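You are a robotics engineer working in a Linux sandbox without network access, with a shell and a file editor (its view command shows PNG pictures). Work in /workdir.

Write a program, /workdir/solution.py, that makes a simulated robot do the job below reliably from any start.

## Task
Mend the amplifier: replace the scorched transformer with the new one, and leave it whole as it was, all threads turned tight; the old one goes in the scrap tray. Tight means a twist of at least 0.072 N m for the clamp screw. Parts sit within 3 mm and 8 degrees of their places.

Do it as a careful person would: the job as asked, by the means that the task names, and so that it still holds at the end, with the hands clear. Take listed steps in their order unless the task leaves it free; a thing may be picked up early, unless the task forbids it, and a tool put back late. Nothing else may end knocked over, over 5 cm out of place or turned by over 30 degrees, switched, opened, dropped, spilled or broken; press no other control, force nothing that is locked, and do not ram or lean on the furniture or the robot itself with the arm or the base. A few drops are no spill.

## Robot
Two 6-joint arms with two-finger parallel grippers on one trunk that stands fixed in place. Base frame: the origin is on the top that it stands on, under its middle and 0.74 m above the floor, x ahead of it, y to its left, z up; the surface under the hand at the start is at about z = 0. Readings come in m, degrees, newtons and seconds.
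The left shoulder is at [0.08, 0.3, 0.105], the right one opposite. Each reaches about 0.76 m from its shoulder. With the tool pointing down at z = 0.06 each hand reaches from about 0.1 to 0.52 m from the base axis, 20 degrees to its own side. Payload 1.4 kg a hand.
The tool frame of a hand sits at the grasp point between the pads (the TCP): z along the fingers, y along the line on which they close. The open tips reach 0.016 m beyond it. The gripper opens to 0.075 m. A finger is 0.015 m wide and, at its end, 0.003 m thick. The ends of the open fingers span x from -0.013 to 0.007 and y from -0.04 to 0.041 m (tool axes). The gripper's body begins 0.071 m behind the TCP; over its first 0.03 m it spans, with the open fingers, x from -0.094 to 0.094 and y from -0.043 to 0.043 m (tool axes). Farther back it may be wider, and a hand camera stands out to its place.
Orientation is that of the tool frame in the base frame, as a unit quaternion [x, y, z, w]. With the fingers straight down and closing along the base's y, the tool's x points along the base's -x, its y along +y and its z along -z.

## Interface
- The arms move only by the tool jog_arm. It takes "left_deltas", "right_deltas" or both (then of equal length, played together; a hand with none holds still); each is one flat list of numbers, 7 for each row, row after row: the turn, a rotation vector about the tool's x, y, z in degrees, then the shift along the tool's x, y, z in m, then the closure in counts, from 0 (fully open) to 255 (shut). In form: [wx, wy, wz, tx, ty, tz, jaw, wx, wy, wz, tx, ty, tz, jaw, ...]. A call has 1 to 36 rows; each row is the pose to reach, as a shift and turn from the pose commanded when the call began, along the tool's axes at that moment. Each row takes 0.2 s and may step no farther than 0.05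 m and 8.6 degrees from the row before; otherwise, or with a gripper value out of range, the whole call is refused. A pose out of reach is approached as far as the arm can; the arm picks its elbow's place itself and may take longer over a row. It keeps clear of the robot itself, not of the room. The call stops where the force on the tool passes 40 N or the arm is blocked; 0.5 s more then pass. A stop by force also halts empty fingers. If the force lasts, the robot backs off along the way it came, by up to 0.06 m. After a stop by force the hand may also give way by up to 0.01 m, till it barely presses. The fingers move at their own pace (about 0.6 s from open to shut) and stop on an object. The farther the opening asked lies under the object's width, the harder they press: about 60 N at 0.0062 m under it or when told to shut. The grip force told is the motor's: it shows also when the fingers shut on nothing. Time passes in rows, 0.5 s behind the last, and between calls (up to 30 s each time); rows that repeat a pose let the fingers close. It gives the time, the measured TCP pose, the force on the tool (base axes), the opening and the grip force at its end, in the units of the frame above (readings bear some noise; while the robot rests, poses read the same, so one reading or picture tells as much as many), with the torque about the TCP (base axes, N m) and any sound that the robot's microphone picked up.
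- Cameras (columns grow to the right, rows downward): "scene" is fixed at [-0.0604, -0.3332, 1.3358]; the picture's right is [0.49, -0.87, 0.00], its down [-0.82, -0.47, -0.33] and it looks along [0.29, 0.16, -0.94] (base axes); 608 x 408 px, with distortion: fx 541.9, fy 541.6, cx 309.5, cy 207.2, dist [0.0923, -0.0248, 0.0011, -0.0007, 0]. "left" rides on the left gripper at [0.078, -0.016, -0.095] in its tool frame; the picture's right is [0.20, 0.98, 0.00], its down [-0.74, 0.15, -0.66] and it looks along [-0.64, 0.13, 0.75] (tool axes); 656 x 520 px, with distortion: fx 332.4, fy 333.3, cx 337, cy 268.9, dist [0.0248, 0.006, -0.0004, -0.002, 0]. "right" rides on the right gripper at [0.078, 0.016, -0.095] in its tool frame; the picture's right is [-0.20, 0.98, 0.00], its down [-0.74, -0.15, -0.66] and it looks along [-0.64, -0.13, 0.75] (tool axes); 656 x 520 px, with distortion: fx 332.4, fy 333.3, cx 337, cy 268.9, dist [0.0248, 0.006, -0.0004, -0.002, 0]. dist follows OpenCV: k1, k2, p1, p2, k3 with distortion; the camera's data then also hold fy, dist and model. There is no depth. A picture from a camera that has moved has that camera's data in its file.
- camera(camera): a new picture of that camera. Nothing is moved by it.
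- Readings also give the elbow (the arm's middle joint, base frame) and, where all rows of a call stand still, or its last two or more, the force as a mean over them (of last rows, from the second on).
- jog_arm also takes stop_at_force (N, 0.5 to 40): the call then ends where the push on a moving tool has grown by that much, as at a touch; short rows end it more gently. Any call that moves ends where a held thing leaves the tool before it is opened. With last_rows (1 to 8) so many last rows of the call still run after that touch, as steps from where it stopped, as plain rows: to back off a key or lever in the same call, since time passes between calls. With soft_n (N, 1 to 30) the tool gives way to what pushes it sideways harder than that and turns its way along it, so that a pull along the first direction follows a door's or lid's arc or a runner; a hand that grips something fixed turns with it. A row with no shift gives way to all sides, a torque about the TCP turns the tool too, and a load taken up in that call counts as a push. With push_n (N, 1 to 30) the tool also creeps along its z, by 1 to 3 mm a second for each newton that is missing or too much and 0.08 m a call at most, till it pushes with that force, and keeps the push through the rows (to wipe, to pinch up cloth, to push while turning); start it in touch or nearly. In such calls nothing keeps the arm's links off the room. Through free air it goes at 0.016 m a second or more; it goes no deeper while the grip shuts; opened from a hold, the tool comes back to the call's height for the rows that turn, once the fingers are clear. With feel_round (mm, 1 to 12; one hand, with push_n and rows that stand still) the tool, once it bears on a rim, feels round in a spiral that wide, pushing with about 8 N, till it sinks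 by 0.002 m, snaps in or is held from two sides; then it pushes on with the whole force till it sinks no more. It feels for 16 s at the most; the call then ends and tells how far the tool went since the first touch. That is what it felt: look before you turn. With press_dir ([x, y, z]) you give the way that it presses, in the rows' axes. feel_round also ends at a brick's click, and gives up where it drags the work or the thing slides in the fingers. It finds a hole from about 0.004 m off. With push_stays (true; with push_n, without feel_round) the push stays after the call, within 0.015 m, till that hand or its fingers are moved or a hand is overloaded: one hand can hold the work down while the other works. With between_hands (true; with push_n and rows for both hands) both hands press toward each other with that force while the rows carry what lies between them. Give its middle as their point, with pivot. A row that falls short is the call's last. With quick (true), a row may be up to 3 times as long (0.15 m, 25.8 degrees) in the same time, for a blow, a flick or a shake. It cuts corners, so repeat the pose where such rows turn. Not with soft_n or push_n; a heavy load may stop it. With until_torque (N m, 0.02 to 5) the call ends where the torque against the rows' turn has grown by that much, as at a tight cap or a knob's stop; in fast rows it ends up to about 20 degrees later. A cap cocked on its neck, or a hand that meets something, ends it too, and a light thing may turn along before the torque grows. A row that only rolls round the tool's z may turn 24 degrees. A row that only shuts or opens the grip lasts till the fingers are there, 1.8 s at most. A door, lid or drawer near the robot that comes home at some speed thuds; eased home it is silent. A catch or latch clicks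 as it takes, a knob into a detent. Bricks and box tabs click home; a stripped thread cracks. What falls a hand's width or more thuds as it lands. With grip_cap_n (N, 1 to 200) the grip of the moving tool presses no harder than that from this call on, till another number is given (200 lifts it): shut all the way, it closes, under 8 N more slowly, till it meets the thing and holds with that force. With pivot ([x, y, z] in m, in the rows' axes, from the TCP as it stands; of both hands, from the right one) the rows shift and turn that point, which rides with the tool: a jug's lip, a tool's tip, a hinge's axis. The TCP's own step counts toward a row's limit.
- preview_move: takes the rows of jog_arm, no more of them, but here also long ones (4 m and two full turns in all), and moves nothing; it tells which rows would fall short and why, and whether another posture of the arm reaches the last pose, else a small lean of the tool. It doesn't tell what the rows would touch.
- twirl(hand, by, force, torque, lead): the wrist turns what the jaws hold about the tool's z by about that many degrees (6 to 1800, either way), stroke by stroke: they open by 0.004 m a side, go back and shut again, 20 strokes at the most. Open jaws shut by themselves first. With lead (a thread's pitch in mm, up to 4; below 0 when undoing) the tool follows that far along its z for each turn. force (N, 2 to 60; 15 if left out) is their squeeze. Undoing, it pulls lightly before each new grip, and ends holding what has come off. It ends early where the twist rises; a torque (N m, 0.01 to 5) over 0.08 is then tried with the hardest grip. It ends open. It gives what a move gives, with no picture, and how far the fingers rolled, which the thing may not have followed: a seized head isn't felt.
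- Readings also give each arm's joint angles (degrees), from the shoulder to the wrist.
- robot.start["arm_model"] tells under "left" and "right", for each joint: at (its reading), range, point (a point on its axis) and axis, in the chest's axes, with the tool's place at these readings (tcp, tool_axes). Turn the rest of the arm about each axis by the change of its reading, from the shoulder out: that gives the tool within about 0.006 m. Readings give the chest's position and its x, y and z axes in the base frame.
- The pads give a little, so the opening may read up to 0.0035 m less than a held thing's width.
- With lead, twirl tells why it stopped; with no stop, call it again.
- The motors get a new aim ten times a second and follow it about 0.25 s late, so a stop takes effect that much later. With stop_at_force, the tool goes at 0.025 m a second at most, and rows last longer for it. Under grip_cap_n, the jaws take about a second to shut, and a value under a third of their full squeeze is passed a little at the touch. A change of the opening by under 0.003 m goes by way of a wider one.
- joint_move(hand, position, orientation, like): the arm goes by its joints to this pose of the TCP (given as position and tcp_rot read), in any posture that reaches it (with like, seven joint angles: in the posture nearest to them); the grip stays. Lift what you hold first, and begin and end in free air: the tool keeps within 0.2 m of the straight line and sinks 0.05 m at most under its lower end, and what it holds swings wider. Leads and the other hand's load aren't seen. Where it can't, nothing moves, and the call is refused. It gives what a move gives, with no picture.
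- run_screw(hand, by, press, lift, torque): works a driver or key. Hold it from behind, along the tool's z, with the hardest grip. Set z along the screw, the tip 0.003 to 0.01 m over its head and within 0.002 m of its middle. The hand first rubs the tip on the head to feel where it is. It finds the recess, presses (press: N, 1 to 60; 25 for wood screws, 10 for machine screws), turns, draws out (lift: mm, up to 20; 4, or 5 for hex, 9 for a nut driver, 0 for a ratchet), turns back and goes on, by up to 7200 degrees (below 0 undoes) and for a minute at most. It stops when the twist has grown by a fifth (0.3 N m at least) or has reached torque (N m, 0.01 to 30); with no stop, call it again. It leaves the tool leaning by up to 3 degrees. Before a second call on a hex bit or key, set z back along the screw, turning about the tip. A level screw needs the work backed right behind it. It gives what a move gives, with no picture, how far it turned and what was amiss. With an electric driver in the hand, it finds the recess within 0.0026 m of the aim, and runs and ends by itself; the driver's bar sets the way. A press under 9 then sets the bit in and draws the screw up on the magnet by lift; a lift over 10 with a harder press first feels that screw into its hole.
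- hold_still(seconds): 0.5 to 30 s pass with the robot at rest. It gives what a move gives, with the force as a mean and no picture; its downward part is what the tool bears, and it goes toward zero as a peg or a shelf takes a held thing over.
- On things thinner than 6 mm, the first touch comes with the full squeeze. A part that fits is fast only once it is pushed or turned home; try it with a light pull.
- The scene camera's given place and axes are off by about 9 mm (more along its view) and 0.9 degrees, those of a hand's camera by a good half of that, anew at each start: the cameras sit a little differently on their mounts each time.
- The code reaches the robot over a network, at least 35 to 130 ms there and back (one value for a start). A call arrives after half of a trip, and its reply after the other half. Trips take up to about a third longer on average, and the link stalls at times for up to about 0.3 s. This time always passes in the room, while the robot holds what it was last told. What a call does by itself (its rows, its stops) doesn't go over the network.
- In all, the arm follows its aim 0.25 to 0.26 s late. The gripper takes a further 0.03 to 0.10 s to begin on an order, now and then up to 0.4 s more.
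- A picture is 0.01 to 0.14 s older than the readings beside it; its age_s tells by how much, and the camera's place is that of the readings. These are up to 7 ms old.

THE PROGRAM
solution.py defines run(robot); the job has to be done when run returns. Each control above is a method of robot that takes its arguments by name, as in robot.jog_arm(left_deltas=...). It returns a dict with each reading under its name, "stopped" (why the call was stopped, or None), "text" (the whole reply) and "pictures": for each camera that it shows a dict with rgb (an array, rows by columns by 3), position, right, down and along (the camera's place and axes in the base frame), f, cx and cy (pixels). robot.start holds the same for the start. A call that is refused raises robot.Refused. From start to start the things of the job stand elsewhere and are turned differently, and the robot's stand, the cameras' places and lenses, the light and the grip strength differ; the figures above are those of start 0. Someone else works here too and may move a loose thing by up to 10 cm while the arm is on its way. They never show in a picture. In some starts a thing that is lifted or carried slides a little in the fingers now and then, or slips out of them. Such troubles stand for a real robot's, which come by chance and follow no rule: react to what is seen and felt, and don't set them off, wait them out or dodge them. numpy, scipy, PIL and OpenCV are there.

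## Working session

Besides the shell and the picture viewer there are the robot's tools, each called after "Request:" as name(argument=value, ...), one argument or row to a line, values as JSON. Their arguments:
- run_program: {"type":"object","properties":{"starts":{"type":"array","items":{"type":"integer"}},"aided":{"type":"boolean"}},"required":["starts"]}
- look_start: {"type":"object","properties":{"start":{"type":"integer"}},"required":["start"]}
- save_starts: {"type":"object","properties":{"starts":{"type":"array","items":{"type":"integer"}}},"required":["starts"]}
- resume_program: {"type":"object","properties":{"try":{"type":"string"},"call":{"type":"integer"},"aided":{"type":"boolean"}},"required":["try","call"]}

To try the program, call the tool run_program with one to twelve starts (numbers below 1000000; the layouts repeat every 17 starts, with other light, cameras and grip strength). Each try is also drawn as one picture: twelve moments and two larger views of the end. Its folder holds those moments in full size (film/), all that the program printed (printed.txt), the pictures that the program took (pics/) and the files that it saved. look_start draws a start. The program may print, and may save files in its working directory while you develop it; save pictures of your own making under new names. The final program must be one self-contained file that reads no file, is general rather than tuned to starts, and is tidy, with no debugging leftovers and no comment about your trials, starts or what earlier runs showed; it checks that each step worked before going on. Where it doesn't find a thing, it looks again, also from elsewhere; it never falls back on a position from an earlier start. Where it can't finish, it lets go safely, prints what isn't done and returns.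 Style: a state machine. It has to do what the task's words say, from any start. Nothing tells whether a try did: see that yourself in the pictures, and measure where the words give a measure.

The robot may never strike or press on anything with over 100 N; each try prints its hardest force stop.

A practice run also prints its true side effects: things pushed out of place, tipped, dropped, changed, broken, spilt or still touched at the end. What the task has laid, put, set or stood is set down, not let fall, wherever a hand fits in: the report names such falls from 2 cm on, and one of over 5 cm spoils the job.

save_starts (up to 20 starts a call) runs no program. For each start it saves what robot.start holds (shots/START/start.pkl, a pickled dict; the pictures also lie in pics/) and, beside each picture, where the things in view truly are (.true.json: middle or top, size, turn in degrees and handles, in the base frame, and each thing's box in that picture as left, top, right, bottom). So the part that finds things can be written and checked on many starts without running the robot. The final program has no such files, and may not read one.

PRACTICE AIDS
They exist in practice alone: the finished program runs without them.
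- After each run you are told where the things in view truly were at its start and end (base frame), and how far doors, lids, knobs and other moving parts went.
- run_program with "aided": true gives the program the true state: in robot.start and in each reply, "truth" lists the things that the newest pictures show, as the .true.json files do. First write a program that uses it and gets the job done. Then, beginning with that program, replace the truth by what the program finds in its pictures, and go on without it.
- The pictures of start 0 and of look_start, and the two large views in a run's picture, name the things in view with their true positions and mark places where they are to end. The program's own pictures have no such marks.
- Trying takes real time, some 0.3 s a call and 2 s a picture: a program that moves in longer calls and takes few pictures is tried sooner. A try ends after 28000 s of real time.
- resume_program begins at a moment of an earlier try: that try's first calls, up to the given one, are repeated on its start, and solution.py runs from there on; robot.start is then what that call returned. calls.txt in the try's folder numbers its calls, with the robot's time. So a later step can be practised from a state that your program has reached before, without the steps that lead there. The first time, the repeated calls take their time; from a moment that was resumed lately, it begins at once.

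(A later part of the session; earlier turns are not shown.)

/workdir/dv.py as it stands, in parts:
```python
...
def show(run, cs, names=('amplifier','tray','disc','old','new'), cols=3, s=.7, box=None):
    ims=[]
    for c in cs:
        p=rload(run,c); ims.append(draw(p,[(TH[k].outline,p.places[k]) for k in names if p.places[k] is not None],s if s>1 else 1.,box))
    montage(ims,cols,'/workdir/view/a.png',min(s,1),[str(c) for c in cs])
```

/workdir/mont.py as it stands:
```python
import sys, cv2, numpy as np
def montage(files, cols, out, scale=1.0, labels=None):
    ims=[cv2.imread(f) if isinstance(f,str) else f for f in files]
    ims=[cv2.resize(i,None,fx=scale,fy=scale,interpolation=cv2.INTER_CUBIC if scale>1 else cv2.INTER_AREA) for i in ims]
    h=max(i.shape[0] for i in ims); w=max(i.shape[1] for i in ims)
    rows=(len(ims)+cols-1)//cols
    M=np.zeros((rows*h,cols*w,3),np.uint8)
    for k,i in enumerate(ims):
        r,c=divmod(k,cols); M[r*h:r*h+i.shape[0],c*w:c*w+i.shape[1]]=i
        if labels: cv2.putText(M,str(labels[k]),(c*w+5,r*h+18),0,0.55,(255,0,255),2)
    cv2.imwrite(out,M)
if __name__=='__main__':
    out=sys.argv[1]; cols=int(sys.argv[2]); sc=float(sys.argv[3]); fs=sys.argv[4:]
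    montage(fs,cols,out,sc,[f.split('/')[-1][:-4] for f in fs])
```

```bash
cd /workdir && cat arm.py devlib.py sec; cat dv.py
```

```text
# --------------------------------------------------------------------------- the arm

FULL_OPENING = 0.075
SHUT = 255
PLAY = np.array([0.12, 0.02, 0.02, 0.04, 0.04, 0.04]) * DEG
SAG = np.array([0.0, -0.8, 0.8, -3.9, -3.0, 0.0]) * DEG
JOINT_PACE = np.array([4, 3, 3, 3, 4, 7]) * DEG
FINGERS_FROM_TCP = Pose(MM * np.array([0.4, 0.55, -2.5]))


class Trouble(Exception):
    """A step cannot go on as planned."""


def jaw_for(opening):
    return float(np.clip(SHUT * (1 - opening / FULL_OPENING), 0, SHUT))


class Arm:
    """The working arm, with a running estimate of where its fingers truly are.

    The joints' readings are off by unknown amounts. A Kalman filter learns these from pictures of the
    amplifier. Its state: six joint offsets, six numbers of slack that fade as the arm moves on, and
    the amplifier's x, y and yaw.
    """

    SLACK = spread(0.7 * MM, 0.15 * DEG)

    def __init__(self, robot, hand):
        self.robot, self.hand = robot, hand
        self.kinematics = Kinematics(robot.start, hand)
        self.state = np.zeros(15)
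        self.doubt = np.diag(np.r_[np.array([0.4, 0.7, 0.7, 1.5, 2.5, 3.0]) * DEG, self.SLACK, 1, 1, 1] ** 2)
        self.jaw, self.held_width, self.q, self.play = 0.0, 0.0, None, np.zeros(6)
        self.note(robot.start)
        self.mount = self.read.inv @ Picture(robot.start["pictures"][hand]).camera

    def note(self, reply):
        """Take in the readings of a reply."""
        self.read = Pose(reply[self.hand + "_position"], Rotation.from_quat(reply[self.hand + "_tcp_rot"]).as_matrix())
        self.opening = reply[self.hand + "_width"]
        angles = np.radians(reply[self.hand + "_joint angles"])[self.kinematics.joints]
        q = self.kinematics.nearest(self.read, angles)[0]
        if self.q is not None:
            self.play = np.clip(self.play - (q - self.q), -PLAY, PLAY)
            kept = np.ones(15)
            kept[6:12] = 0.95 * np.exp(-np.abs(q - self.q).max() / (25 * DEG))
            self.state *= kept
            self.doubt = self.doubt * np.outer(kept, kept)
            self.doubt[6:12, 6:12] += np.diag((1 - kept[6:12] ** 2) * self.SLACK ** 2)
        self.q = q

    def _sag(self, q):
        return SAG * self.kinematics.forward(q, True)[1][2]

    def _true(self, state):
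        q = self.q + state[:6] + self.play
        return (self.kinematics.forward(q + self._sag(q)) @ FINGERS_FROM_TCP).nudged(state[6:12])

    @property
    def pose(self):
        """Where the fingers are believed to be."""
        return self._true(self.state)

    @property
    def gauge(self):
        """Where the amplifier is believed to be."""
        return level([*self.state[12:14], 0], self.state[14])

    def joints_for(self, goal):
        """The joint readings at which the fingers would truly be at this pose; None if there are none."""
        q = self.kinematics.inverse(goal.nudged(-self.state[6:12]) @ FINGERS_FROM_TCP.inv)
        if q is None:
            return None
        q -= self.state[:6] + self._sag(q)
        return q - np.clip(self.play - (q - self.q), -PLAY, PLAY)

    def solve(self, goal):
        q = self.joints_for(goal)
        if q is None:
            raise Trouble("a pose is out of the arm's reach")
        return q

    def room(self, goal):
        return self.kinematics.room(self.joints_for(goal))

    def within_reach(self, goal):
        """This pose, with the fingers swung outward as far as the arm needs to reach it."""
        outward = rot(self.kinematics.bearing(goal.p) * UP) @ [0, -1, 0]
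        for tilt in np.arange(0, 37, 3) * DEG:
            tilted = Pose(goal.p, rot(outward * tilt) @ goal.R)
            if self.room(tilted) > 2 * DEG:
                return tilted
        raise Trouble("a pose is out of the arm's reach")

    def play_rows(self, aims, **options):
        """Run through these poses, given as the readings to reach. Tells whether that was cut short."""
        for first in range(0, len(aims), 36):
            rows = []
            for aim in aims[first:first + 36]:
                step = self.read.inv @ aim
                rows += [*np.degrees(rotvec(step.R)), *step.p, self.jaw]
            reply = self.robot.jog_arm(**{self.hand + "_deltas": [float(v) for v in rows]}, **options)
            self.note(reply)
            if self.opening < self.held_width - 8 * MM:
                self.open(FULL_OPENING)
                raise Trouble("the load has slipped out of the fingers")
            if reply["stopped"]:
                return True
        return False

    def move(self, goal, pace=0.02, rests=0, **options):
        """Go straight to a pose, by `pace` metres a row."""
        q = self.solve(goal)
        step = self.kinematics.forward(q).minus(self.read)
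        count = int(max(np.linalg.norm(step[:3]) / pace, np.linalg.norm(step[3:]) / (7 * DEG),
                        *np.abs(q - self.q) / JOINT_PACE)) + 1
        shares = [*np.arange(1, count + 1) / count, *[1] * rests]
        self.play_rows([self.read.nudged(step * share) for share in shares], **options)

    def swing(self, goal):
        """Go to a pose by the joints, which keeps every row within their ranges."""
        q = self.solve(self.within_reach(goal))
        fine = [self.kinematics.forward(self.q + share * (q - self.q)) for share in np.linspace(0, 1, 11)]
        steps = np.array([b.minus(a) for a, b in zip(fine, fine[1:])])
        count = int(max(*10 * np.linalg.norm(steps[:, :3], axis=1) / 0.03,
                        *10 * np.linalg.norm(steps[:, 3:], axis=1) / (7 * DEG), *np.abs(q - self.q) / JOINT_PACE)) + 1
        shares = [*np.arange(1, count + 1) / count, 1, 1]
        if self.play_rows([self.kinematics.forward(self.q + share * (q - self.q)) for share in shares]):
            raise Trouble("the arm was stopped on its way")

    def follow(self, goals, **options):
        """Run through these poses of the fingers, one to a row."""
        return self.play_rows([self.kinematics.forward(self.solve(goal)) for goal in goals], **options)

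    def open(self, opening):
        self.jaw, self.held_width = jaw_for(opening), 0.0
        self.play_rows([self.read])

    def shut(self, force, width):
        """Shut the fingers, and tell whether they then hold something of this width."""
        self.jaw = SHUT
        self.play_rows([self.read], grip_cap_n=force)
        self.held_width = width if abs(self.opening - width) < 3.5 * MM else 0.0
        return self.held_width > 0

    def feel_round(self, radius, push):
        """Press the load down and move it in a spiral until it sinks."""
        self.play_rows([self.read] * 2, feel_round=radius / MM, push_n=push, press_dir=(-self.pose.R[2]).tolist())

    def take_picture(self):
        """A picture from the hand's camera, with the camera's believed pose."""
        picture = Picture(self.robot.camera(camera=self.hand)["pictures"][self.hand])
        picture.camera = self.pose @ self.mount
        return picture

    def hide_fingers(self, picture):
        to_camera = self.mount.inv
        for corners, root in zip(finger_corners(self.opening), finger_corners(self.opening, [FINGER_ROOT] * 2)):
            picture.hide(to_camera(corners[:5]))
            picture.hide(to_camera(np.vstack([corners[[0, 4, 5]], root])))
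        picture.hide(to_camera(PALM))

    def find_mount(self, pictures):
        """Measure how the camera sits on the hand from the outline of the open fingers."""
        picture, to_camera = pictures[0], self.mount.inv
        rows = finger_outline(self.mount.p, self.opening).rows
        pixels = picture.project(to_camera(rows[:, :3]))
        normals = unit(picture.project(to_camera(rows[:, :3] + 1e-4 * rows[:, 6:9])) - pixels)
        grid = MM * np.mgrid[-15:16, -15:16, -24:25:3].reshape(3, -1).T
        pixels = picture.project(to_camera(rows[:, :3]) + grid[:, None])
        score = 0
        for picture in pictures:
            shade = np.log(cv2.GaussianBlur(picture.smooth.mean(2), (0, 0), 1.5) + 10)
            rise = picture.sample(pixels + 2 * normals, shade) - picture.sample(pixels - 2 * normals, shade)
            score = score + np.clip(rise, -0.15, 0.15).sum(1)
        fit = Fit([(picture, self.mount) for picture in pictures], lambda eye: finger_outline(eye, self.opening),
                  Pose(), spread(0.03, 0.15 * DEG), (6, 4, 3, 3), Pose(self.mount.R @ grid[score.argmax()]))
        if fit.share > 0.7:
            self.mount = fit.pose.inv @ self.mount
        return fit.share > 0.7

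    def learn(self, picture, fit):
        """Update the filter with a fit of the amplifier in a picture just taken."""
        seen = picture.camera.inv @ fit.pose
        noise = np.linalg.inv(fit.information + np.eye(6)) + np.diag(spread(0.1 * MM, 0.03 * DEG) ** 2)

        def surprise(state):
            return (self._true(state) @ self.mount @ seen).minus(level([*state[12:14], 0], state[14]))

        if np.linalg.norm(surprise(self.state)[:2]) > 0.04 or abs(surprise(self.state)[5]) > 12 * DEG:
            self.state[12:] = *fit.pose.p[:2], fit.pose.yaw
            self.doubt[12:, 12:] += np.eye(3)
        miss = surprise(self.state)
        H = np.array([surprise(self.state + 1e-5 * axis) - miss for axis in np.eye(15)]).T * 1e5
        if miss @ np.linalg.solve(H @ self.doubt @ H.T + noise, miss) > 60:
            self.doubt[6:, 6:] += np.diag(np.r_[4 * self.SLACK, 0.01, 0.01, 3 * DEG] ** 2)
        expected = H @ self.doubt @ H.T + noise
        gain = self.doubt @ H.T @ np.linalg.inv(expected)
        self.state -= gain @ miss
        self.doubt -= gain @ expected @ gain.T


import pickle, os, json, time, sys, traceback
np.set_printoptions(precision=1, suppress=True, linewidth=220)
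LOGF = open('log.txt', 'w')
def log(*a): print(*a, file=LOGF, flush=True)
SC = np.array([1e3]*3+[57.296]*3)
def P6(p): return None if p is None else np.r_[p.p*1e3, p.tilt/DEG, p.yaw/DEG]
class Spy:
    def __init__(self, robot, calls=0):
        self.r, self.calls, self.start, self.Refused, self.truth = robot, calls, robot.start, robot.Refused, None
    def __getattr__(self, name):
        def f(**kw):
            self.calls += 1
            try: r = getattr(self.r, name)(**kw)
            except self.Refused as e:
                log(self.calls, 'REFUSED', e); raise
            self.truth = r.get('truth', self.truth); self.last = r
            if name != 'camera':
                d = kw.get('right_deltas', [0]*7); o = {k: v for k, v in kw.items() if 'deltas' not in k and k != 'press_dir'}
                log(f"  {self.calls} t{r['time_s']:.0f} rows {len(d)//7} {o or ''} F", np.array(r.get('right_mean force', r['right_ft_force'])), 'Tz', r['right_torque'][2], 'w', round(r['right_width']*1e3,1), r['right_gripper_force'], (r['stopped'] or '')[:70], *[l for l in r['text'].split('\n') if any(w in l.lower() for w in ('sound', 'click', 'thud', 'crack', 'heard'))])
            return r
        return f
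def pack(v):
    if isinstance(v, Pose): return ('P', v.p, v.R)
    if isinstance(v, Thing): return ('T', v.name)
    return ('V', v)
NAMES = ('amplifier', 'tray', 'disc', 'old', 'new')
def dump(job, name):
    d = dict(calls=job.robot.calls, arm={k: pack(getattr(job.arm, k)) for k in ('state','doubt','jaw','held_width','q','play','mount')},
             job={k: pack(v) for k, v in job.__dict__.items() if k not in NAMES + ('robot', 'arm')}, places={k: pack(getattr(job, k).place) for k in NAMES},
             start={k: v for k, v in job.robot.start.items()})
    pickle.dump(d, open(name, 'wb'))
def undump(robot, path):
    d = pickle.load(open(path, 'rb')); spy = Spy(robot, d['calls']); spy.start = d['start']; job = Job(spy)
    un = lambda v: Pose(v[1], v[2]) if v[0] == 'P' else [getattr(job, k) for k in NAMES if getattr(job, k).name == v[1]][0] if v[0] == 'T' else v[1]
    for k, v in d['arm'].items(): setattr(job.arm, k, un(v))
    for k, v in d['job'].items(): setattr(job, k, un(v))
    for k, v in d['places'].items(): getattr(job, k).place = un(v)
    job.arm.note(spy.hold_still(seconds=.5)); return job
def wrapm(cls, name, after):
    inner = getattr(cls, name)
    def f(self, *a, **k):
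        r = inner(self, *a, **k); after(self, r, *a); return r
    setattr(cls, name, f)
def wrap_state(st):
    inner = getattr(Job, st.name.lower())
    def f(self):
        log('==', st.name, 'call', self.robot.calls, time.strftime('%H:%M:%S')); dump(self, f'job_{self.robot.calls}.pkl')
        if STOP_AT == st.name: return State.DONE
        try: return inner(self)
        except Trouble as e:
            log('!! TROUBLE', e, [f'{x.name}:{x.lineno}' for x in traceback.extract_tb(e.__traceback__)][1:]); raise
    setattr(Job, st.name.lower(), f)
STOP_AT = None
for st in list(State)[:-1]: wrap_state(st)
NOTES, PICS = [], []
wrapm(Arm, 'take_picture', lambda s, r: PICS.append(r))
wrapm(Thing, 'track', lambda s, r, p, g, *a: NOTES.append(f"{s.name[:3]} {r.hits}/{r.shown} {r.pose.minus(g)*SC}" if r else s.name[:3]+' -'))
wrapm(Thing, 'search', lambda s, r, p: NOTES.append(f"SEARCH {s.name[:3]} " + (f"{r.hits}/{r.shown} {P6(r.pose)}" if r else '-')))
wrapm(Arm, 'find_mount', lambda s, r, p: log('mount', r, s.mount.p*1e3))
wrapm(Job, 'choose_grasp', lambda s, r, *a: log('grasp', r and (round(np.degrees(np.arctan2(-r.R[0,1], r.R[1,1]))), round(180-r.tilt/DEG))))
wrapm(Job, 'choose_tray_spot', lambda s, r: log('spot', P6(r), round(s.comfort(s.hand_for(s.tray.place@r)),2)))
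wrapm(Job, 'touch_disc', lambda s, r: log('TIP', round(s.tip*1e3,2), 'offsets', s.arm.state[:6]/DEG))
wrapm(Job, 'stroke', lambda s, r, w, q: log('STROKE', round(w/DEG), r, [(t['name'][6:], t['centre'][2], t['yaw']) for t in (s.robot.truth or []) if 'clamp' in t['name']]))
def after_look(s, r, *wanted):
    p = PICS.pop(); A = s.amplifier.place or Pose()
    text = f" L{s.robot.calls} tip {(A.inv@s.arm.pose)([0,0,s.tip])*1e3} " + ' | '.join(NOTES); NOTES.clear()
    if s.held:
        text += f" HELD in {s.in_hand.p*1e3} at {P6(A.inv@s.held.place)}"
    for th in ([s.held] if s.held else []) + [w for w in wanted if isinstance(w, Part)]:
        for t in s.robot.truth or []:
            if t['name'] == th.name: text += f" TRUE {np.array(t['centre'])*1e3} {t['tilt']} {t['yaw']}"
    log(text)
    pickle.dump(dict(focus=p.focus, centre=p.centre, dist=p.dist, hidden=cv2.imencode('.png', p.hidden)[1], cam=(p.camera.p,p.camera.R), hand=(s.arm.pose.p,s.arm.pose.R), chassis=(A.p,A.R), opening=s.arm.opening,
        places={k: pack(getattr(s, k).place) for k in NAMES}, held=s.held and s.held.name, truth=s.robot.truth, call=s.robot.calls), open(f'k{s.robot.calls:03d}.pkl','wb'))
def with_camera(self, c): self.camera = c; return self
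Picture.with_camera = with_camera
wrapm(Job, 'look', after_look)
def run(robot):
    Job(Spy(robot)).run()
#!/bin/sh
# usage: sec run_dir FROM_STATE TO_STATE
awk -v a="== $2" -v b="== $3" 'index($0,a)==1{p=1} index($0,b)==1&&p{exit} p' runs/$1/log.txt | sed "s/{'stop_at_force': 15}/s15/; s/  */ /g; s/\[ /[/g; s/ \]/]/g; s/-0\. /0 /g; s/ 0\. / 0 /g" | cut -c1-${4:-260}
import pickle, glob, os, sys
exec(open('/workdir/core.py').read()); exec(open('/workdir/shapes.py').read()); exec(open('/workdir/things.py').read())
from mont import montage
np.set_printoptions(precision=2, suppress=True, linewidth=200)
SC = np.array([1e3]*3+[57.296]*3)
def kload(f):
    d=pickle.load(open(f,'rb')); p=Picture.__new__(Picture)
    p.rgb=d['rgb'] if 'rgb' in d else cv2.imread(f[:-4]+'.png')[::-1,::-1,::-1].copy()
    p.smooth=cv2.GaussianBlur(p.rgb.astype(np.float32),(0,0),.8); p.size=np.array(p.rgb.shape[1::-1])
    p.focus,p.centre,p.dist,p.hidden=d['focus'],d['centre'],d['dist'],d['hidden']; p.camera=Pose(*d['cam']); p.hand=Pose(*d['hand']); p.chassis=Pose(*d['chassis']); p.opening=d['opening']; p.name=os.path.basename(f)[:-4]
    return p
def draw(pic,items,s=2.,box=None):
    im=(255*(pic.rgb[:,:,::-1]/255.)**.75).astype(np.uint8)
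    im=cv2.resize(im,None,fx=s,fy=s,interpolation=cv2.INTER_CUBIC)
    cs,_=cv2.findContours(pic.hidden,cv2.RETR_LIST,1); cv2.drawContours(im,[(c*s).astype(int) for c in cs],-1,(0,255,255),1)
    for shp,pose in items:
        pose=pic.camera.inv@pose
        rows=shp(pose.inv.p).rows; hit,n,ok,seen=find_edges(pic,rows,pose,3)
        uv=pic.project(pose(rows[:,:3])); ok&=np.linalg.norm(hit-uv,axis=1)<1.2
        for p,o,z in zip(uv,ok,seen):
            if z: cv2.circle(im,tuple(int(round(v*16)) for v in (p+.5)*s-.5),20,(255,0,255) if o else (255,255,0),-1,cv2.LINE_AA,4)
    im=im[::-1,::-1]
    if box: im=im[int(box[1]*s):int(box[3]*s),int(box[0]*s):int(box[2]*s)]
    return im.copy()
def dims_ba(pics,poses,make,G,free,free_pose=True,it=6,reach=(5,4,3,3,3,3),prior=3.):
    G=dict(G); poses=list(poses)
    for k in range(it):
        sh=make(G)
        if free_pose: poses=[Fit([(p,p.camera)],sh,q,spread(.02,20*DEG),(reach[k],3)).pose for p,q in zip(pics,poses)]
        A=np.eye(len(free))/prior**2; b=np.zeros(len(free)); tot=[]
        for p,q in zip(pics,poses):
            rel=p.camera.inv@q; eye=rel.inv.p; rows=sh(eye).rows
            hit,n,ok,seen=find_edges(p,rows,rel,reach[k])
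            if ok.sum()<8: continue
            m,Jp=Fit._misses([(p,p.camera.inv,rows[ok,:3],hit[ok],n[ok])],q); w=1/(1+(m/1.)**2)**2
            Jd=[]
            for f in free:
                r2=make({**G,f:G[f]+1e-5})(eye).rows
                Jd.append((Fit._misses([(p,p.camera.inv,r2[ok,:3],hit[ok],n[ok])],q)[0]-m)*1e5 if len(r2)==len(rows) else 0*m)
            Jd=np.array(Jd).T
            if free_pose:
                P=Jp@np.linalg.solve(Jp.T@(Jp*w[:,None])+np.eye(6),(Jp*w[:,None]).T); Jd=Jd-P@Jd; m=m-P@m
            A+=Jd.T@(Jd*w[:,None]); b+=Jd.T@(w*m); tot+=list(m)
        d=-np.linalg.solve(A,b)
        for f,v in zip(free,d): G[f]+=v
        print(k,len(tot),'med',np.median(np.abs(tot)).round(3))
    print({f:(round(G[f],2),round(s,2)) for f,s in zip(free,np.sqrt(np.diag(np.linalg.inv(A))))})
    return G,poses
import json
def truth(n):
    T={}
    for c in ('scene','right','left'):
        d=json.load(open(f'/workdir/shots/{n}/pics/000_{c}.true.json'))
        for t in (d if isinstance(d,list) else d['things']): T.setdefault(t['name'],t)
    return T
def layout(n):
    T={}
    for k in range(n%17,51,17):
        for a,b in truth(k).items(): T.setdefault(a,b)
    return T
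def true_poses(n):
    T=layout(n); c=T['amplifier chassis']; C=level([*c['centre'][:2],0],c['yaw']*DEG)@level([-.035,-.008,0])
    t=T.get('new transformer'); N=level(np.array(t['centre'])-.015*UP,t['yaw']*DEG)@level([-.0095,0,0]) if t else None
    t=T['scrap tray']; return C,N,level([*t['centre'][:2],0],t['yaw']*DEG),T
def rload(run, call):
    d=pickle.load(open(f'/workdir/runs/{run}/k{call:03d}.pkl','rb')); cs=calls(run); f=sorted(glob.glob(f'/workdir/runs/{run}/pics/*_right.png'))[-len(cs):][cs.index(call)][:-4]
    p=Picture.__new__(Picture); p.rgb=cv2.imread(f+'.png')[:,:,::-1].copy(); p.json=json.load(open(f+'.json'))
    p.smooth=cv2.GaussianBlur(p.rgb.astype(np.float32),(0,0),.8); p.size=np.array(p.rgb.shape[1::-1])
    p.focus,p.centre,p.dist,p.hidden=d['focus'],d['centre'],d['dist'],cv2.imdecode(d['hidden'],0); p.camera=Pose(*d['cam']); p.hand=Pose(*d['hand']); p.chassis=Pose(*d['chassis']); p.opening=d['opening']; p.name=f'{run}:{call}'
    p.places={k:Pose(v[1],v[2]) if v[0]=='P' else None for k,v in d['places'].items()}; p.held=d['held']; p.truth={t['name']:t for t in d['truth'] or []}
    return p
def calls(run): return sorted(int(os.path.basename(f)[1:-4]) for f in glob.glob(f'/workdir/runs/{run}/k*.pkl'))
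TH=dict(amplifier=Amplifier(),tray=Tray(),disc=Disc(),old=Transformer('o',True),new=Transformer('n',False))
def show(run, cs, names=('amplifier','tray','disc','old','new'), cols=3, s=.7, box=None):
    ims=[]
    for c in cs:
        p=rload(run,c); ims.append(draw(p,[(TH[k].outline,p.places[k]) for k in names if p.places[k] is not None],s if s>1 else 1.,box))
    montage(ims,cols,'/workdir/view/a.png',min(s,1),[str(c) for c in cs])
```

```bash
cd /workdir && for s in 30 32 34 28 24; do echo "=== $s"; grep -n "TROUBLE" runs/024_start$s/log.txt; done; for s in 22 23 24 25 27 28 29 30 32 33 34 35; do echo -n "$s: "; grep "STROKE -" runs/024_start$s/log.txt | awk '{printf "%s ", substr($3,1,1)}'; grep "STROKE" runs/024_start$s/log.txt | tail -1; done; ./sec 024_start32 RETAKE_DISC TIGHTEN 250
```

```text
=== 30
141:!! TROUBLE the load has slipped out of the fingers ['lift_disc:927', 'move:744', 'play_rows:732']
=== 32
248:!! TROUBLE the clamp disc doesn't go in ['seat_disc:983', 'insert:1206']
266:!! TROUBLE the clamp disc doesn't go in ['seat_disc:983', 'insert:1206']
280:!! TROUBLE the clamp disc doesn't go in ['seat_disc:983', 'insert:1206']
=== 34
195:!! TROUBLE the new transformer has moved ['lift_new:962', 'take:1160']
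258:!! TROUBLE the clamp disc doesn't go in ['seat_disc:983', 'insert:1206']
=== 28
137:!! TROUBLE the fingers missed the clamp disc ['lift_disc:922', 'take:1166']
=== 24
22: F F F F F F F F F F T T F STROKE -50 False [('disc', 0.053, -91.0), ('screw', 0.052, -13.0)]
23: F F F F F F F F F F T T F STROKE -50 False [('disc', 0.053, -84.0), ('screw', 0.052, 33.0)]
24: F F F F F F F F F F T T F STROKE -50 False [('disc', 0.053, -100.0), ('screw', 0.052, -4.0)]
25: F F F F F F F F F F T T F STROKE -50 False [('disc', 0.053, -76.0), ('screw', 0.052, 73.0)]
27: F F F F F F F F F F T T F STROKE -50 False [('disc', 0.053, -85.0), ('screw', 0.052, 11.0)]
28: F F F F F F F F F F T T F STROKE -50 False [('disc', 0.053, -86.0), ('screw', 0.052, -2.0)]
29: F F F F F F F F F F T T F STROKE -50 False [('disc', 0.053, -48.0), ('screw', 0.052, 52.0)]
30: F F F F F F F F F F T T F STROKE -50 False [('disc', 0.053, -79.0), ('screw', 0.052, 23.0)]
32: F F F F F F F F F F T T F STROKE -50 False [('disc', 0.053, -103.0), ('screw', 0.052, -83.0)]
33: F F F F F F F F F F T T F STROKE -50 False [('disc', 0.053, -107.0), ('screw', 0.052, -10.0)]
34: F F F F F F F F F F T T F STROKE -50 False [('disc', 0.053, -116.0), ('screw', 0.052, 15.0)]
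35: F F F F F F F F F F T T F STROKE -50 False [('disc', 0.053, -87.0), ('screw', 0.052, 12.0)]
== RETAKE_DISC call 191 17:56:29
grasp (120, 0)
 192 t274 rows 2 F [-0.7 -1.1 -0.7] Tz 0.02 w 69.7 0.0 
 193 t278 rows 16 F [-3.1 -3.4 -1.4] Tz 0.02 w 69.7 0.1 
 194 t279 rows 1 F [1.2 0.4 0.7] Tz -0.03 w 62.7 0.0 
 L195 tip [-62.8 -39.8 86.] amp 95/132 [-0.8 0.8 -0.1 0.6 -0.3 0.1] | cla 64/64 [0.2 -0.8 -2.4 0.5 -1. -0.] TRUE [324. -13. 29.] 0 -102.0
 196 t281 rows 5 s15 F [1. 0.4 -0.4] Tz 0.01 w 62.7 0.0 
 L197 tip [-61.1 -40. 54.3] amp 73/119 [-2.6 0.7 1.2 0.1 -1.7 -0.5] | cla 62/64 [0. 0.5 -2. 0.2 0.3 0.] TRUE [324. -13. 29.] 0 -102.0
 198 t283 rows 5 s15 F [2.2 0.7 -0.7] Tz -0.02 w 62.7 0.1 
 L199 tip [-59. -31.4 29.4] amp 55/81 [-11.6 5.6 1. -5.1 1.9 0.4] | cla 51/64 [1.8 0.2 2.1 2.8 0.3 0.] TRUE [324. -13. 29.] 0 -102.0
 200 t284 rows 3 s15 F [-3.3 -2.3 -1.4] Tz -0.03 w 62.7 0.0 
 L201 tip [-59. -27.8 30.8] amp 61/89 [-3. 1.3 0.7 -3.1 1.7 0.6] | cla 55/64 [-0.2 -3. 2.1 2.9 -0.1 0.] TRUE [324. -13. 29.] 0 -102.0
 202 t286 rows 1 {'grip_cap_n': 25} F [-0.3 -0.3 0.2] Tz 0.0 w 46.8 25.6 
 L203 tip [-58.5 -26.7 30.3] cla 54/64 [-1.7 -1.4 2.7 3. -0.2 0.] | amp 57/92 [-2.8 1.9 1. -2.4 1.3 0.4] HELD in [2.2 -0.7 9.3] at [-56.8 -28.3 38.3 3.2 -0.5] TRUE [324. -14. 29.] 0 -102.0
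 204 t288 rows 5 F [-3.5 -4.5 -2.5] Tz 0.03 w 46.8 25.7 
== SEAT_DISC call 204 17:57:00
 205 t289 rows 3 F [-4.5 -3.4 -2.3] Tz -0.01 w 46.8 25.5 
 206 t291 rows 6 F [3.2 2.3 0.5] Tz -0.01 w 46.8 25.1 
 L207 tip [-4.6 -11.2 90.6] cla 54/64 [-0.2 -0.1 0.2 0.6 0.3 0.] | amp 200/265 [10.5 -2.5 0.7 1.4 -0.1 0.4] HELD in [2.4 -0.8 9.1] at [-3.1 -13.4 98.8 2.1 -0.4] TRUE [339. -76. 93.] 2 -102.0
 208 t292 rows 5 s15 F [-2.4 -1.6 -2.1] Tz -0.05 w 46.8 25.1 
 L209 tip [-1.7 1.3 70.] cla 54/64 [0 0.1 0.2 0.2 0 0.] | amp 139/200 [-0.2 -0.2 -0.1 0 0. -0.1] HELD in [2.4 -0.7 8.9] at [-0.3 -0.7 78.5 0.2 0.3] TRUE [351. -81. 72.] 0 -101.0
 210 t294 rows 3 s15 F [-2.2 -1.1 -0.6] Tz -0.02 w 46.8 25.8 
 L211 tip [-0.3 2.6 60.1] cla 55/64 [0 0 0 0.1 0.1 -0.] | amp 136/192 [0.1 0.5 0 0 0. -0.] HELD in [2.5 -0.7 8.8] at [1.1 0.6 68.6 0.4 -0.] TRUE [352. -83. 62.] 1 -101.0
 212 t295 rows 2 s15 F [0.2 0.3 -1.3] Tz 0.01 w 46.8 25.2 
 L213 tip [-1.8 2.1 59.9] cla 57/64 [-0.2 -0.1 0.2 0.3 0 -0.] | amp 121/175 [-0.3 -0.5 0 0. 0 0.] HELD in [2.7 -0.7 8.7] at [-0.2 -0.1 68.6 0.4 -0.1] TRUE [352. -81. 62.] 0 -101.0
 214 t297 rows 8 s15 F [5.5 1.9 14.4] Tz -0.02 w 46.8 25.5 stopped in row 8 (right hand): the force on the tool changed by as muc
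 L215 tip [-1.4 1.4 56.8] cla 57/64 [0 0 0 0.2 -0.1 -0.] | amp 111/166 [0.1 0.7 -0.2 0 -0.1 0.1] HELD in [2.7 -0.8 8.7] at [0.1 -0.7 65.5 0.6 0.] TRUE [351. -82. 59.] 0 -101.0
 216 t314 rows 2 {'feel_round': 4.0, 'push_n': 12} F [1.1 0.7 9.2] Tz -0.09 w 46.8 26.1 
 L217 tip [-1. 1.1 56.3] cla 57/64 [-0.1 0 -0.1 -0.9 0.2 0.] | amp 114/166 [0. 1.3 -0.9 0.2 -0.3 0.2] HELD in [2.8 -0.7 8.8] at [0.6 -1.1 64.9 0.6 0.3] TRUE [351. -82. 59.] 3 -101.0
 218 t316 rows 3 F [-3.5 -1.3 -2.] Tz 0.0 w 46.8 25.5 
!! TROUBLE the clamp disc doesn't go in ['seat_disc:983', 'insert:1206']
== SEAT_DISC call 218 17:58:22
 219 t317 rows 2 F [0.2 0.5 -1.5] Tz -0.03 w 46.8 26.1 
 220 t318 rows 3 F [2.1 1.5 -0.1] Tz -0.02 w 46.8 25.2 
 L221 tip [-3.6 1.6 90.8] cla 56/64 [0.1 0 -0.2 -0.4 -0.1 -0.] | amp 186/242 [0.9 -1.7 0.5 0 -0.1 -0.2] HELD in [2.7 -0.7 9.] at [-1.7 -0.9 99. 3. -0.1] TRUE [351. -79. 93.] 1 -101.0
 222 t320 rows 4 s15 F [0.1 0.8 0.2] Tz -0.02 w 46.8 25.2 
 L223 tip [-1.4 1.3 69.2] cla 58/64 [0. 0.1 0 0.1 0 0.] | amp 137/195 [-0.1 0.3 0.1 0.1 -0.1 0.] HELD in [2.7 -0.7 9.] at [0.2 -0.9 77.5 0.4 -0.1] TRUE [351. -81. 71.] 2 -102.0
 224 t321 rows 2 s15 F [-3. -1.5 -1.2] Tz -0.05 w 46.8 25.2 
 L225 tip [-1.8 2.1 67.7] cla 60/64 [0. 0 0 -0.1 0 0.] | amp 130/188 [-0.1 0.2 -0.2 0.1 -0.1 -0.1] HELD in [2.7 -0.7 9.] at [-0.2 0 76. 0.1 0.2] TRUE [352. -81. 70.] 2 -101.0
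 226 t322 rows 2 s15 F [4.2 2.6 0.3] Tz -0.03 w 46.8 24.7 
 L227 tip [-1.1 1.5 60.5] cla 58/64 [-0.2 -0.1 0.2 0.1 0.1 -0.] | amp 119/173 [0.1 0 0.5 0.1 -0.2 0.1] HELD in [2.8 -0.7 8.8] at [0.5 -0.7 68.9 0.4 0.3] TRUE [351. -82. 63.] 2 -101.0
 228 t323 rows 2 s15 F [1.6 1.7 -0.7] Tz 0.03 w 46.8 24.7 
 L229 tip [-1.5 2.6 60.4] cla 57/64 [0 0 0.1 -0.1 0 0.] | amp 132/187 [0 -0.1 -0.2 0.1 0 -0.] HELD in [2.9 -0.6 8.7] at [0.1 0.2 68.9 0.3 -0.1] TRUE [352. -82. 63.] 2 -102.0
 230 t326 rows 8 s15 F [4.2 2.6 10.6] Tz -0.02 w 46.8 25.5 
 L231 tip [-1.8 2.4 56.4] cla 58/64 [0.1 0 -0.1 0.1 0 0.] | amp 108/162 [-0.2 0.4 -1.3 0 0 0.1] HELD in [2.8 -0.7 8.8] at [-0.1 0 64.8 0.9 -0.1] TRUE [352. -81. 59.] 1 -102.0
 232 t342 rows 2 {'feel_round': 4.0, 'push_n': 12} F [0.1 -0.3 9.3] Tz -0.01 w 46.8 25.2 
 L233 tip [-1.3 3.4 54.3] cla 63/64 [0.3 0.1 0.2 -1.5 4.7 -0.] | amp 127/176 [1. 1. -0.7 0.1 -0.3 0.1] HELD in [2.4 -0.7 8.6] at [-0.1 1.8 63.1 8. 0.2] TRUE [353. -82. 57.] 10 -102.0
 234 t344 rows 4 F [2.6 1. 0.] Tz 0.01 w 46.8 25.3 
!! TROUBLE the clamp disc doesn't go in ['seat_disc:983', 'insert:1206']
== SEAT_DISC call 234 17:59:42
 235 t345 rows 3 F [-2.2 -1.7 -3.3] Tz 0.03 w 46.8 25.2 
 236 t346 rows 3 F [2.7 2.4 0.4] Tz 0.01 w 46.8 25.4 
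 L237 tip [-3. 2.7 92.] cla 63/64 [-0.1 0 0.2 -0.6 1. -0.] | amp 181/240 [0.6 -0.5 -0.1 0.2 -0.2 -0.1] HELD in [2.5 -0.6 8.4] at [-1.2 0 100.6 1.1 -0.] TRUE [352. -80. 94.] 3 -102.0
 238 t348 rows 4 s15 F [2.6 1.3 -0.3] Tz -0.03 w 46.8 25.7 
 L239 tip [-2. 2.8 68.3] cla 63/64 [0.1 0 -0.1 0 -0.1 0.] | amp 115/177 [-0.5 0 0.4 0 -0.1 0.] HELD in [2.5 -0.6 8.4] at [-0.1 0 76.8 0.2 -0.1] TRUE [352. -81. 71.] 2 -102.0
 240 t350 rows 2 s15 F [1.8 1. 0.7] Tz 0.03 w 46.8 25.4 
 L241 tip [-1.7 2.7 60.7] cla 64/64 [0 0 0 0.2 0.1 0.] | amp 111/167 [0.2 0.1 -0.3 0.1 -0.2 0.1] HELD in [2.5 -0.6 8.4] at [0.2 -0.1 69.2 0.1 -0.1] TRUE [352. -82. 63.] 2 -102.0
 242 t352 rows 8 s15 F [-3.6 -1.9 -0.6] Tz -0.01 w 46.8 25.7 stopped in row 7 (right hand): the force on the tool changed by as muc
 L243 tip [-0.9 2. 56.7] cla 64/64 [-0.1 0.1 0.2 -0.4 0.7 0.] | amp 108/163 [0 0 -0.2 0 0 0.] HELD in [2.5 -0.6 8.3] at [0.9 -0.9 65.4 0.7 -0.1] TRUE [351. -82. 59.] 2 -102.0
 244 t369 rows 2 {'feel_round': 4.0, 'push_n': 12} F [0.8 0.3 9.1] Tz -0.04 w 46.8 25.1 
 L245 tip [-1. 2. 56.4] cla 63/64 [0.3 0 0.1 -1. 2.6 0.] | amp 104/159 [-1.1 0 -0.7 0 0.3 0.1] HELD in [2.2 -0.6 8.2] at [0.9 -0.8 65. 1.7 0.7] TRUE [351. -82. 59.] 3 -102.0
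 246 t370 rows 3 F [3.6 3.2 0.7] Tz 0.04 w 46.8 25.6 
!! TROUBLE the clamp disc doesn't go in ['seat_disc:983', 'insert:1206']
== SEAT_DISC call 246 18:01:00
 247 t371 rows 3 F [-0.7 -0.8 -2.7] Tz 0.01 w 46.8 25.1 
 248 t372 rows 3 F [-1.8 -1.8 -1.8] Tz 0.0 w 46.8 24.8 
 L249 tip [-1.7 2.6 91.8] cla 64/64 [-0.1 0 0.2 -0.2 0.7 0.] | amp 154/215 [0.4 0 0.4 0.1 -0.2 -0.] HELD in [2.3 -0.7 8.] at [0.4 -0.5 100.5 1. -0.1] TRUE [351. -82. 94.] 3 -103.0
 250 t374 rows 4 s15 F [2.3 1.5 -0.1] Tz 0.0 w 46.8 25.3 
 L251 tip [-2.5 3.4 67.3] cla 64/64 [-0.1 0 0.1 -0.1 0.1 0.] | amp 110/169 [0. 0.1 0.4 0.2 -0.2 -0.] HELD in [2.4 -0.6 7.8] at [-0.3 0 76.1 0.2 0.] TRUE [352. -81. 69.] 1 -103.0
 252 t376 rows 2 s15 F [-2.5 -1.9 -0.9] Tz 0.01 w 46.8 24.5 
 L253 tip [-3.3 4.3 60.9] cla 64/64 [0.1 0 -0.1 0 -0.1 0.] | amp 105/161 [0.6 -0.4 -0.2 -0.1 -0.1 -0.] HELD in [2.3 -0.6 8.] at [-1.2 1.1 69.6 0.1 -0.] TRUE [353. -80. 63.] 2 -103.0
 254 t377 rows 2 s15 F [1.9 0.7 1.2] Tz 0.05 w 46.8 25.4 
 L255 tip [-2.8 3.7 60.3] cla 64/64 [0.1 0 -0.1 0.1 0 -0.] | amp 107/161 [0 0 -0.2 0 -0.1 0.] HELD in [2.2 -0.6 8.1] at [-0.8 0.6 68.9 0.2 -0.] TRUE [353. -81. 63.] 2 -103.0
 256 t379 rows 8 s15 F [2.2 1.4 11.5] Tz -0.02 w 46.8 25.5 
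 L257 tip [-2.5 3.9 56.] cla 64/64 [0.3 0 0.1 -1. 3.7 0.] | amp 105/160 [-0.7 -0.2 -1.1 0 0.1 0.] HELD in [1.9 -0.7 8.] at [-0.4 1. 64.7 2.8 0.] TRUE [352. -81. 58.] 4 -103.0
 258 t396 rows 2 {'feel_round': 4.0, 'push_n': 12} F [0.2 -1.4 9.3] Tz 0.02 w 46.8 24.6 
 L259 tip [-3.3 4.3 53.7] cla 64/64 [-0.3 0 -0.1 0.2 -1.2 -0.] | amp 103/156 [0.4 0.7 -0.2 0 -0.2 -0.1] HELD in [2.2 -0.6 8.1] at [-1. 1.2 62.4 2.6 0.3] TRUE [353. -81. 56.] 4 -103.0
 260 t397 rows 1 F [-0.8 -1.5 7.6] Tz 0.05 w 58.8 0.0 
 261 t398 rows 4 F [-0.3 -0.7 -1.2] Tz 0.05 w 58.8 0.0 
 L262 tip [-5.3 7.6 78.6] amp 110/178 [-0.1 0.6 0.6 0.1 -0.2 0.2] | cla 58/64 [-0.6 -0.3 -2.6 0.5 -2.4 -0.] TRUE [353. -81. 53.] 0 -103.0
```

```bash
cd /workdir && grep -m3 "TRUE" runs/024_start32/log.txt | cut -c1-250; ./sec 024_start34 RETAKE_DISC TIGHTEN 250; cat > t1.py <<'E'
from dv import *
show('024_start32',[197,199,201,213,215,255],names=('amplifier','disc'),cols=3,s=1.0)
E
python3 t1.py
```

```text
 L3 tip [179.8 -54.7 131.8] SEARCH amp 197/256 [ 352.3  -84.6   -2.1    3.  -104.2] | SEARCH scr - | SEARCH new - TRUE [ 372. -327.   24.] 0 41.0
 L5 tip [ -47.6 -130.2  131.2] amp 82/121 [-1.1 -2.4  0.2  0.1  0.  -0.5] | SEARCH scr 96/121 [333.6 164.2   1.    0.9 111.5] | SEARCH new - TRUE [ 372. -327.   24.] 0 41.0
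 L7 tip [329.9   5.  134.3] amp - | SEARCH new 123/132 [ 382.7 -339.     7.7    1.2   39.1] TRUE [ 372. -327.   24.] 0 41.0
== RETAKE_DISC call 195 17:57:14
grasp (135, 0)
 196 t292 rows 2 F [-3.3 -0.9 -1.4] Tz -0.04 w 69.4 0.1 
 197 t294 rows 6 F [-2.7 -2.3 -1.1] Tz 0.01 w 69.4 0.1 
 198 t295 rows 1 F [-0.8 -0.8 -0.3] Tz 0.0 w 62.6 0.0 
 L199 tip [-63.7 -44.9 84.6] amp 103/105 [0.1 0.2 0.6 0.3 0.1 -0.1] | cla 63/64 [1.3 0.5 -2.5 0.3 -0.7 -0.] TRUE [276. -76. 29.] 0 -115.0
 200 t297 rows 5 s15 F [-2.4 -1. -0.6] Tz -0.03 w 62.6 0.1 
 L201 tip [-62.9 -42.1 55.3] amp 86/91 [-0.6 0.7 0.2 0.3 0 0.1] | cla 58/64 [1. 0 -1.5 0.5 -1. 0.] TRUE [276. -76. 29.] 0 -115.0
 202 t299 rows 5 s15 F [0.5 0.1 0.4] Tz -0.01 w 62.6 0.0 
 L203 tip [-62. -42.8 28.2] amp - | cla 53/64 [-0.4 0.5 -0.3 -0.2 -1. 0.] TRUE [276. -76. 29.] 0 -115.0
 204 t301 rows 1 {'grip_cap_n': 25} F [-0.3 -0.5 0.4] Tz 0.01 w 47.1 22.3 
 L205 tip [-62.5 -42.3 28.4] cla 54/64 [-0.3 -0.9 -0.5 -0.4 -0.9 -0.] | amp - HELD in [1. -0.3 9.8] at [-61.5 -42.8 35.7 1.1 -0.1] TRUE [276. -77. 29.] 0 -115.0
 206 t303 rows 5 F [0.7 0.6 -1.3] Tz 0.01 w 47.1 23.1 
== SEAT_DISC call 206 17:57:38
 207 t304 rows 4 F [-0.5 0.3 -1.5] Tz -0.03 w 47.1 22.4 
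 208 t306 rows 5 F [2.5 1.3 0.6] Tz 0.0 w 47.1 23.1 
 L209 tip [-2.6 0.3 93.4] cla 58/64 [-0.1 -0.1 0.2 0.9 0.5 0.] | amp 223/247 [0.2 1.1 -0.2 0.3 -0.1 0.2] HELD in [1.1 -0.3 9.6] at [-1.6 -0.1 101. 0.6 -0.1] TRUE [289. -149. 95.] 1 -116.0
 210 t308 rows 5 s15 F [3.6 1.1 0.8] Tz 0.04 w 47.1 22.4 
 L211 tip [-2. -0.8 70.1] cla 58/64 [-0.1 -0.1 0.2 0.1 -0.1 -0.] | amp 190/207 [-0.1 -0.6 0.5 0 0. -0.1] HELD in [1.2 -0.4 9.4] at [-0.9 -1.4 77.9 0.3 -0.] TRUE [288. -149. 72.] 1 -115.0
 212 t309 rows 2 s15 F [-0.9 0.4 -0.2] Tz -0.01 w 47.1 22.2 
 L213 tip [-1.8 -0.5 70.1] cla 59/64 [0.1 0 -0.1 0 -0.1 -0.] | amp 189/207 [0.1 -0.2 -0.1 0 0. -0.] HELD in [1.1 -0.4 9.5] at [-0.8 -1. 77.7 0.2 0.1] TRUE [288. -150. 72.] 1 -115.0
 214 t310 rows 2 s15 F [1.9 1.4 -1.] Tz -0.04 w 47.1 22.9 
 L215 tip [-0.3 0.7 68.6] cla 58/64 [0. 0 0 0 0.1 -0.] | amp 192/211 [0. 0.1 0.2 0 0. -0.] HELD in [1.1 -0.4 9.5] at [0.6 0.3 76.2 0.1 -0.] TRUE [288. -152. 70.] 1 -115.0
 216 t311 rows 2 s15 F [2.4 0.6 0.9] Tz -0.04 w 47.1 22.8 
 L217 tip [-0.9 1.4 60.7] cla 59/64 [0 -0.1 0 0.2 -0.2 0.] | amp 180/194 [0. 0.1 0.2 0.1 -0.1 -0.] HELD in [1.1 -0.4 9.5] at [0.1 0.9 68.3 0.3 0.2] TRUE [289. -151. 62.] 1 -115.0
 218 t312 rows 2 s15 F [1.3 1.9 -0.2] Tz 0.01 w 47.1 23.1 
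 L219 tip [-0.1 0.6 60.3] cla 59/64 [0 0 0. -0.1 0 -0.] | amp 184/197 [-0.2 -0.1 -0.3 0 0 -0.1] HELD in [1.1 -0.4 9.5] at [0.8 0.2 67.9 0.1 -0.] TRUE [288. -152. 62.] 1 -115.0
 220 t314 rows 8 s15 F [3.2 1.4 11.6] Tz -0.05 w 47.1 22.7 
 L221 tip [-1.5 1.7 54.9] cla 54/64 [-2.8 -0.4 1. -1.8 1.7 -0.] | amp 173/186 [-0.8 0 -0.7 0 0.2 0.1] HELD in [3.9 0.1 8.4] at [1. -1.2 63.6 1.7 -0.1] TRUE [289. -151. 57.] 10 -115.0
 222 t331 rows 2 {'feel_round': 4.0, 'push_n': 12} F [0.5 0.4 9.2] Tz 0.0 w 47.1 22.8 
 L223 tip [-1. 1.3 52.1] cla 43/64 [-2. 0 5. 0.3 -1.6 0.] | amp 168/179 [1.4 0.1 -0.2 -0.1 -0.3 0.1] HELD in [5.9 0.8 3.4] at [2.3 -3.2 66. 1.8 0.] TRUE [289. -151. 56.] 7 -115.0
 224 t332 rows 3 F [2. 0.8 -2.5] Tz -0.06 w 47.1 22.4 
!! TROUBLE the clamp disc doesn't go in ['seat_disc:983', 'insert:1206']
== SEAT_DISC call 224 17:59:04
 225 t334 rows 3 F [-0.1 0.5 -2.2] Tz 0.01 w 47.1 21.9 
 226 t335 rows 3 F [-1.7 -0.6 -1.1] Tz -0.03 w 47.1 22.0 
 L227 tip [-2.8 6.4 86.4] cla 57/64 [5. 0.6 -4. 1.2 0 0.] | amp 196/212 [0.6 0.2 0.3 0.2 -0.1 -0.1] HELD in [1. -0.3 7.4] at [-1.8 5.9 96. 1. 0.4] TRUE [295. -152. 90.] 1 -114.0
 228 t337 rows 4 s15 F [0.9 -0.5 0.8] Tz 0.02 w 47.1 22.9 
 L229 tip [-0.9 -0.3 67.3] cla 57/64 [0. -0.1 0 0.3 -0.2 -0.] | amp 189/206 [-0.8 0.2 0.5 0.2 0 0.1] HELD in [1. -0.4 7.4] at [0. -0.7 77. 0.2 0.2] TRUE [288. -150. 71.] 0 -115.0
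 230 t338 rows 3 s15 F [-0.5 -0.1 0.7] Tz 0.01 w 47.1 22.4 
 L231 tip [-2. 0.4 59.2] cla 58/64 [0. 0 0 0.2 0.1 0.] | amp 176/191 [-0.4 -0.2 0 0.1 0.1 0.1] HELD in [1. -0.4 7.4] at [-1.1 0 69. 0.5 0.1] TRUE [289. -150. 63.] 0 -115.0
 232 t339 rows 2 s15 F [-0.8 -0.2 0.] Tz 0.03 w 47.1 22.5 
 L233 tip [-1.3 1. 58.5] cla 58/64 [-0.1 0 0.1 -0.1 0.1 -0.] | amp 177/192 [0.1 0.1 -0.1 0 0 0.] HELD in [1.1 -0.4 7.3] at [-0.5 0.5 68.3 0.2 -0.4] TRUE [289. -151. 62.] 1 -115.0
 234 t341 rows 8 s15 F [1. -0.5 8.6] Tz -0.01 w 47.1 22.9 
 L235 tip [-1.3 1.3 52.2] cla 63/64 [0.6 0.2 -0.1 -2.2 5.5 0.] | amp 171/181 [-0.8 0.3 -0.4 0 0 0.1] HELD in [0.5 -0.4 7.4] at [-0.8 1.3 62. 5.7 -0.1] TRUE [289. -151. 56.] 8 -115.0
 236 t358 rows 2 {'feel_round': 4.0, 'push_n': 12} F [0.9 0.2 9.2] Tz 0.08 w 47.1 22.7 
 L237 tip [-1.4 1.5 52.] cla 63/64 [-0.5 -0.1 0.6 0.4 -1.3 -0.] | amp 172/182 [0.8 -1.3 -0.4 -0.2 -0.1 -0.2] HELD in [1. -0.4 6.8] at [-0.5 1.1 62.4 4.3 -0.5] TRUE [289. -151. 56.] 6 -115.0
 238 t360 rows 1 F [-0.9 2.5 8.7] Tz 0.07 w 58.6 0.1 
 239 t361 rows 4 F [-0.6 -0.2 -2.] Tz -0.04 w 58.9 0.0 
 L240 tip [1.4 2.1 78.6] amp 219/242 [0.3 0.5 0.5 0.1 0 -0.] | cla 63/64 [-0.2 -0.3 -2.9 0.8 -3.6 0.] TRUE [290. -151. 53.] 0 -116.0
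```

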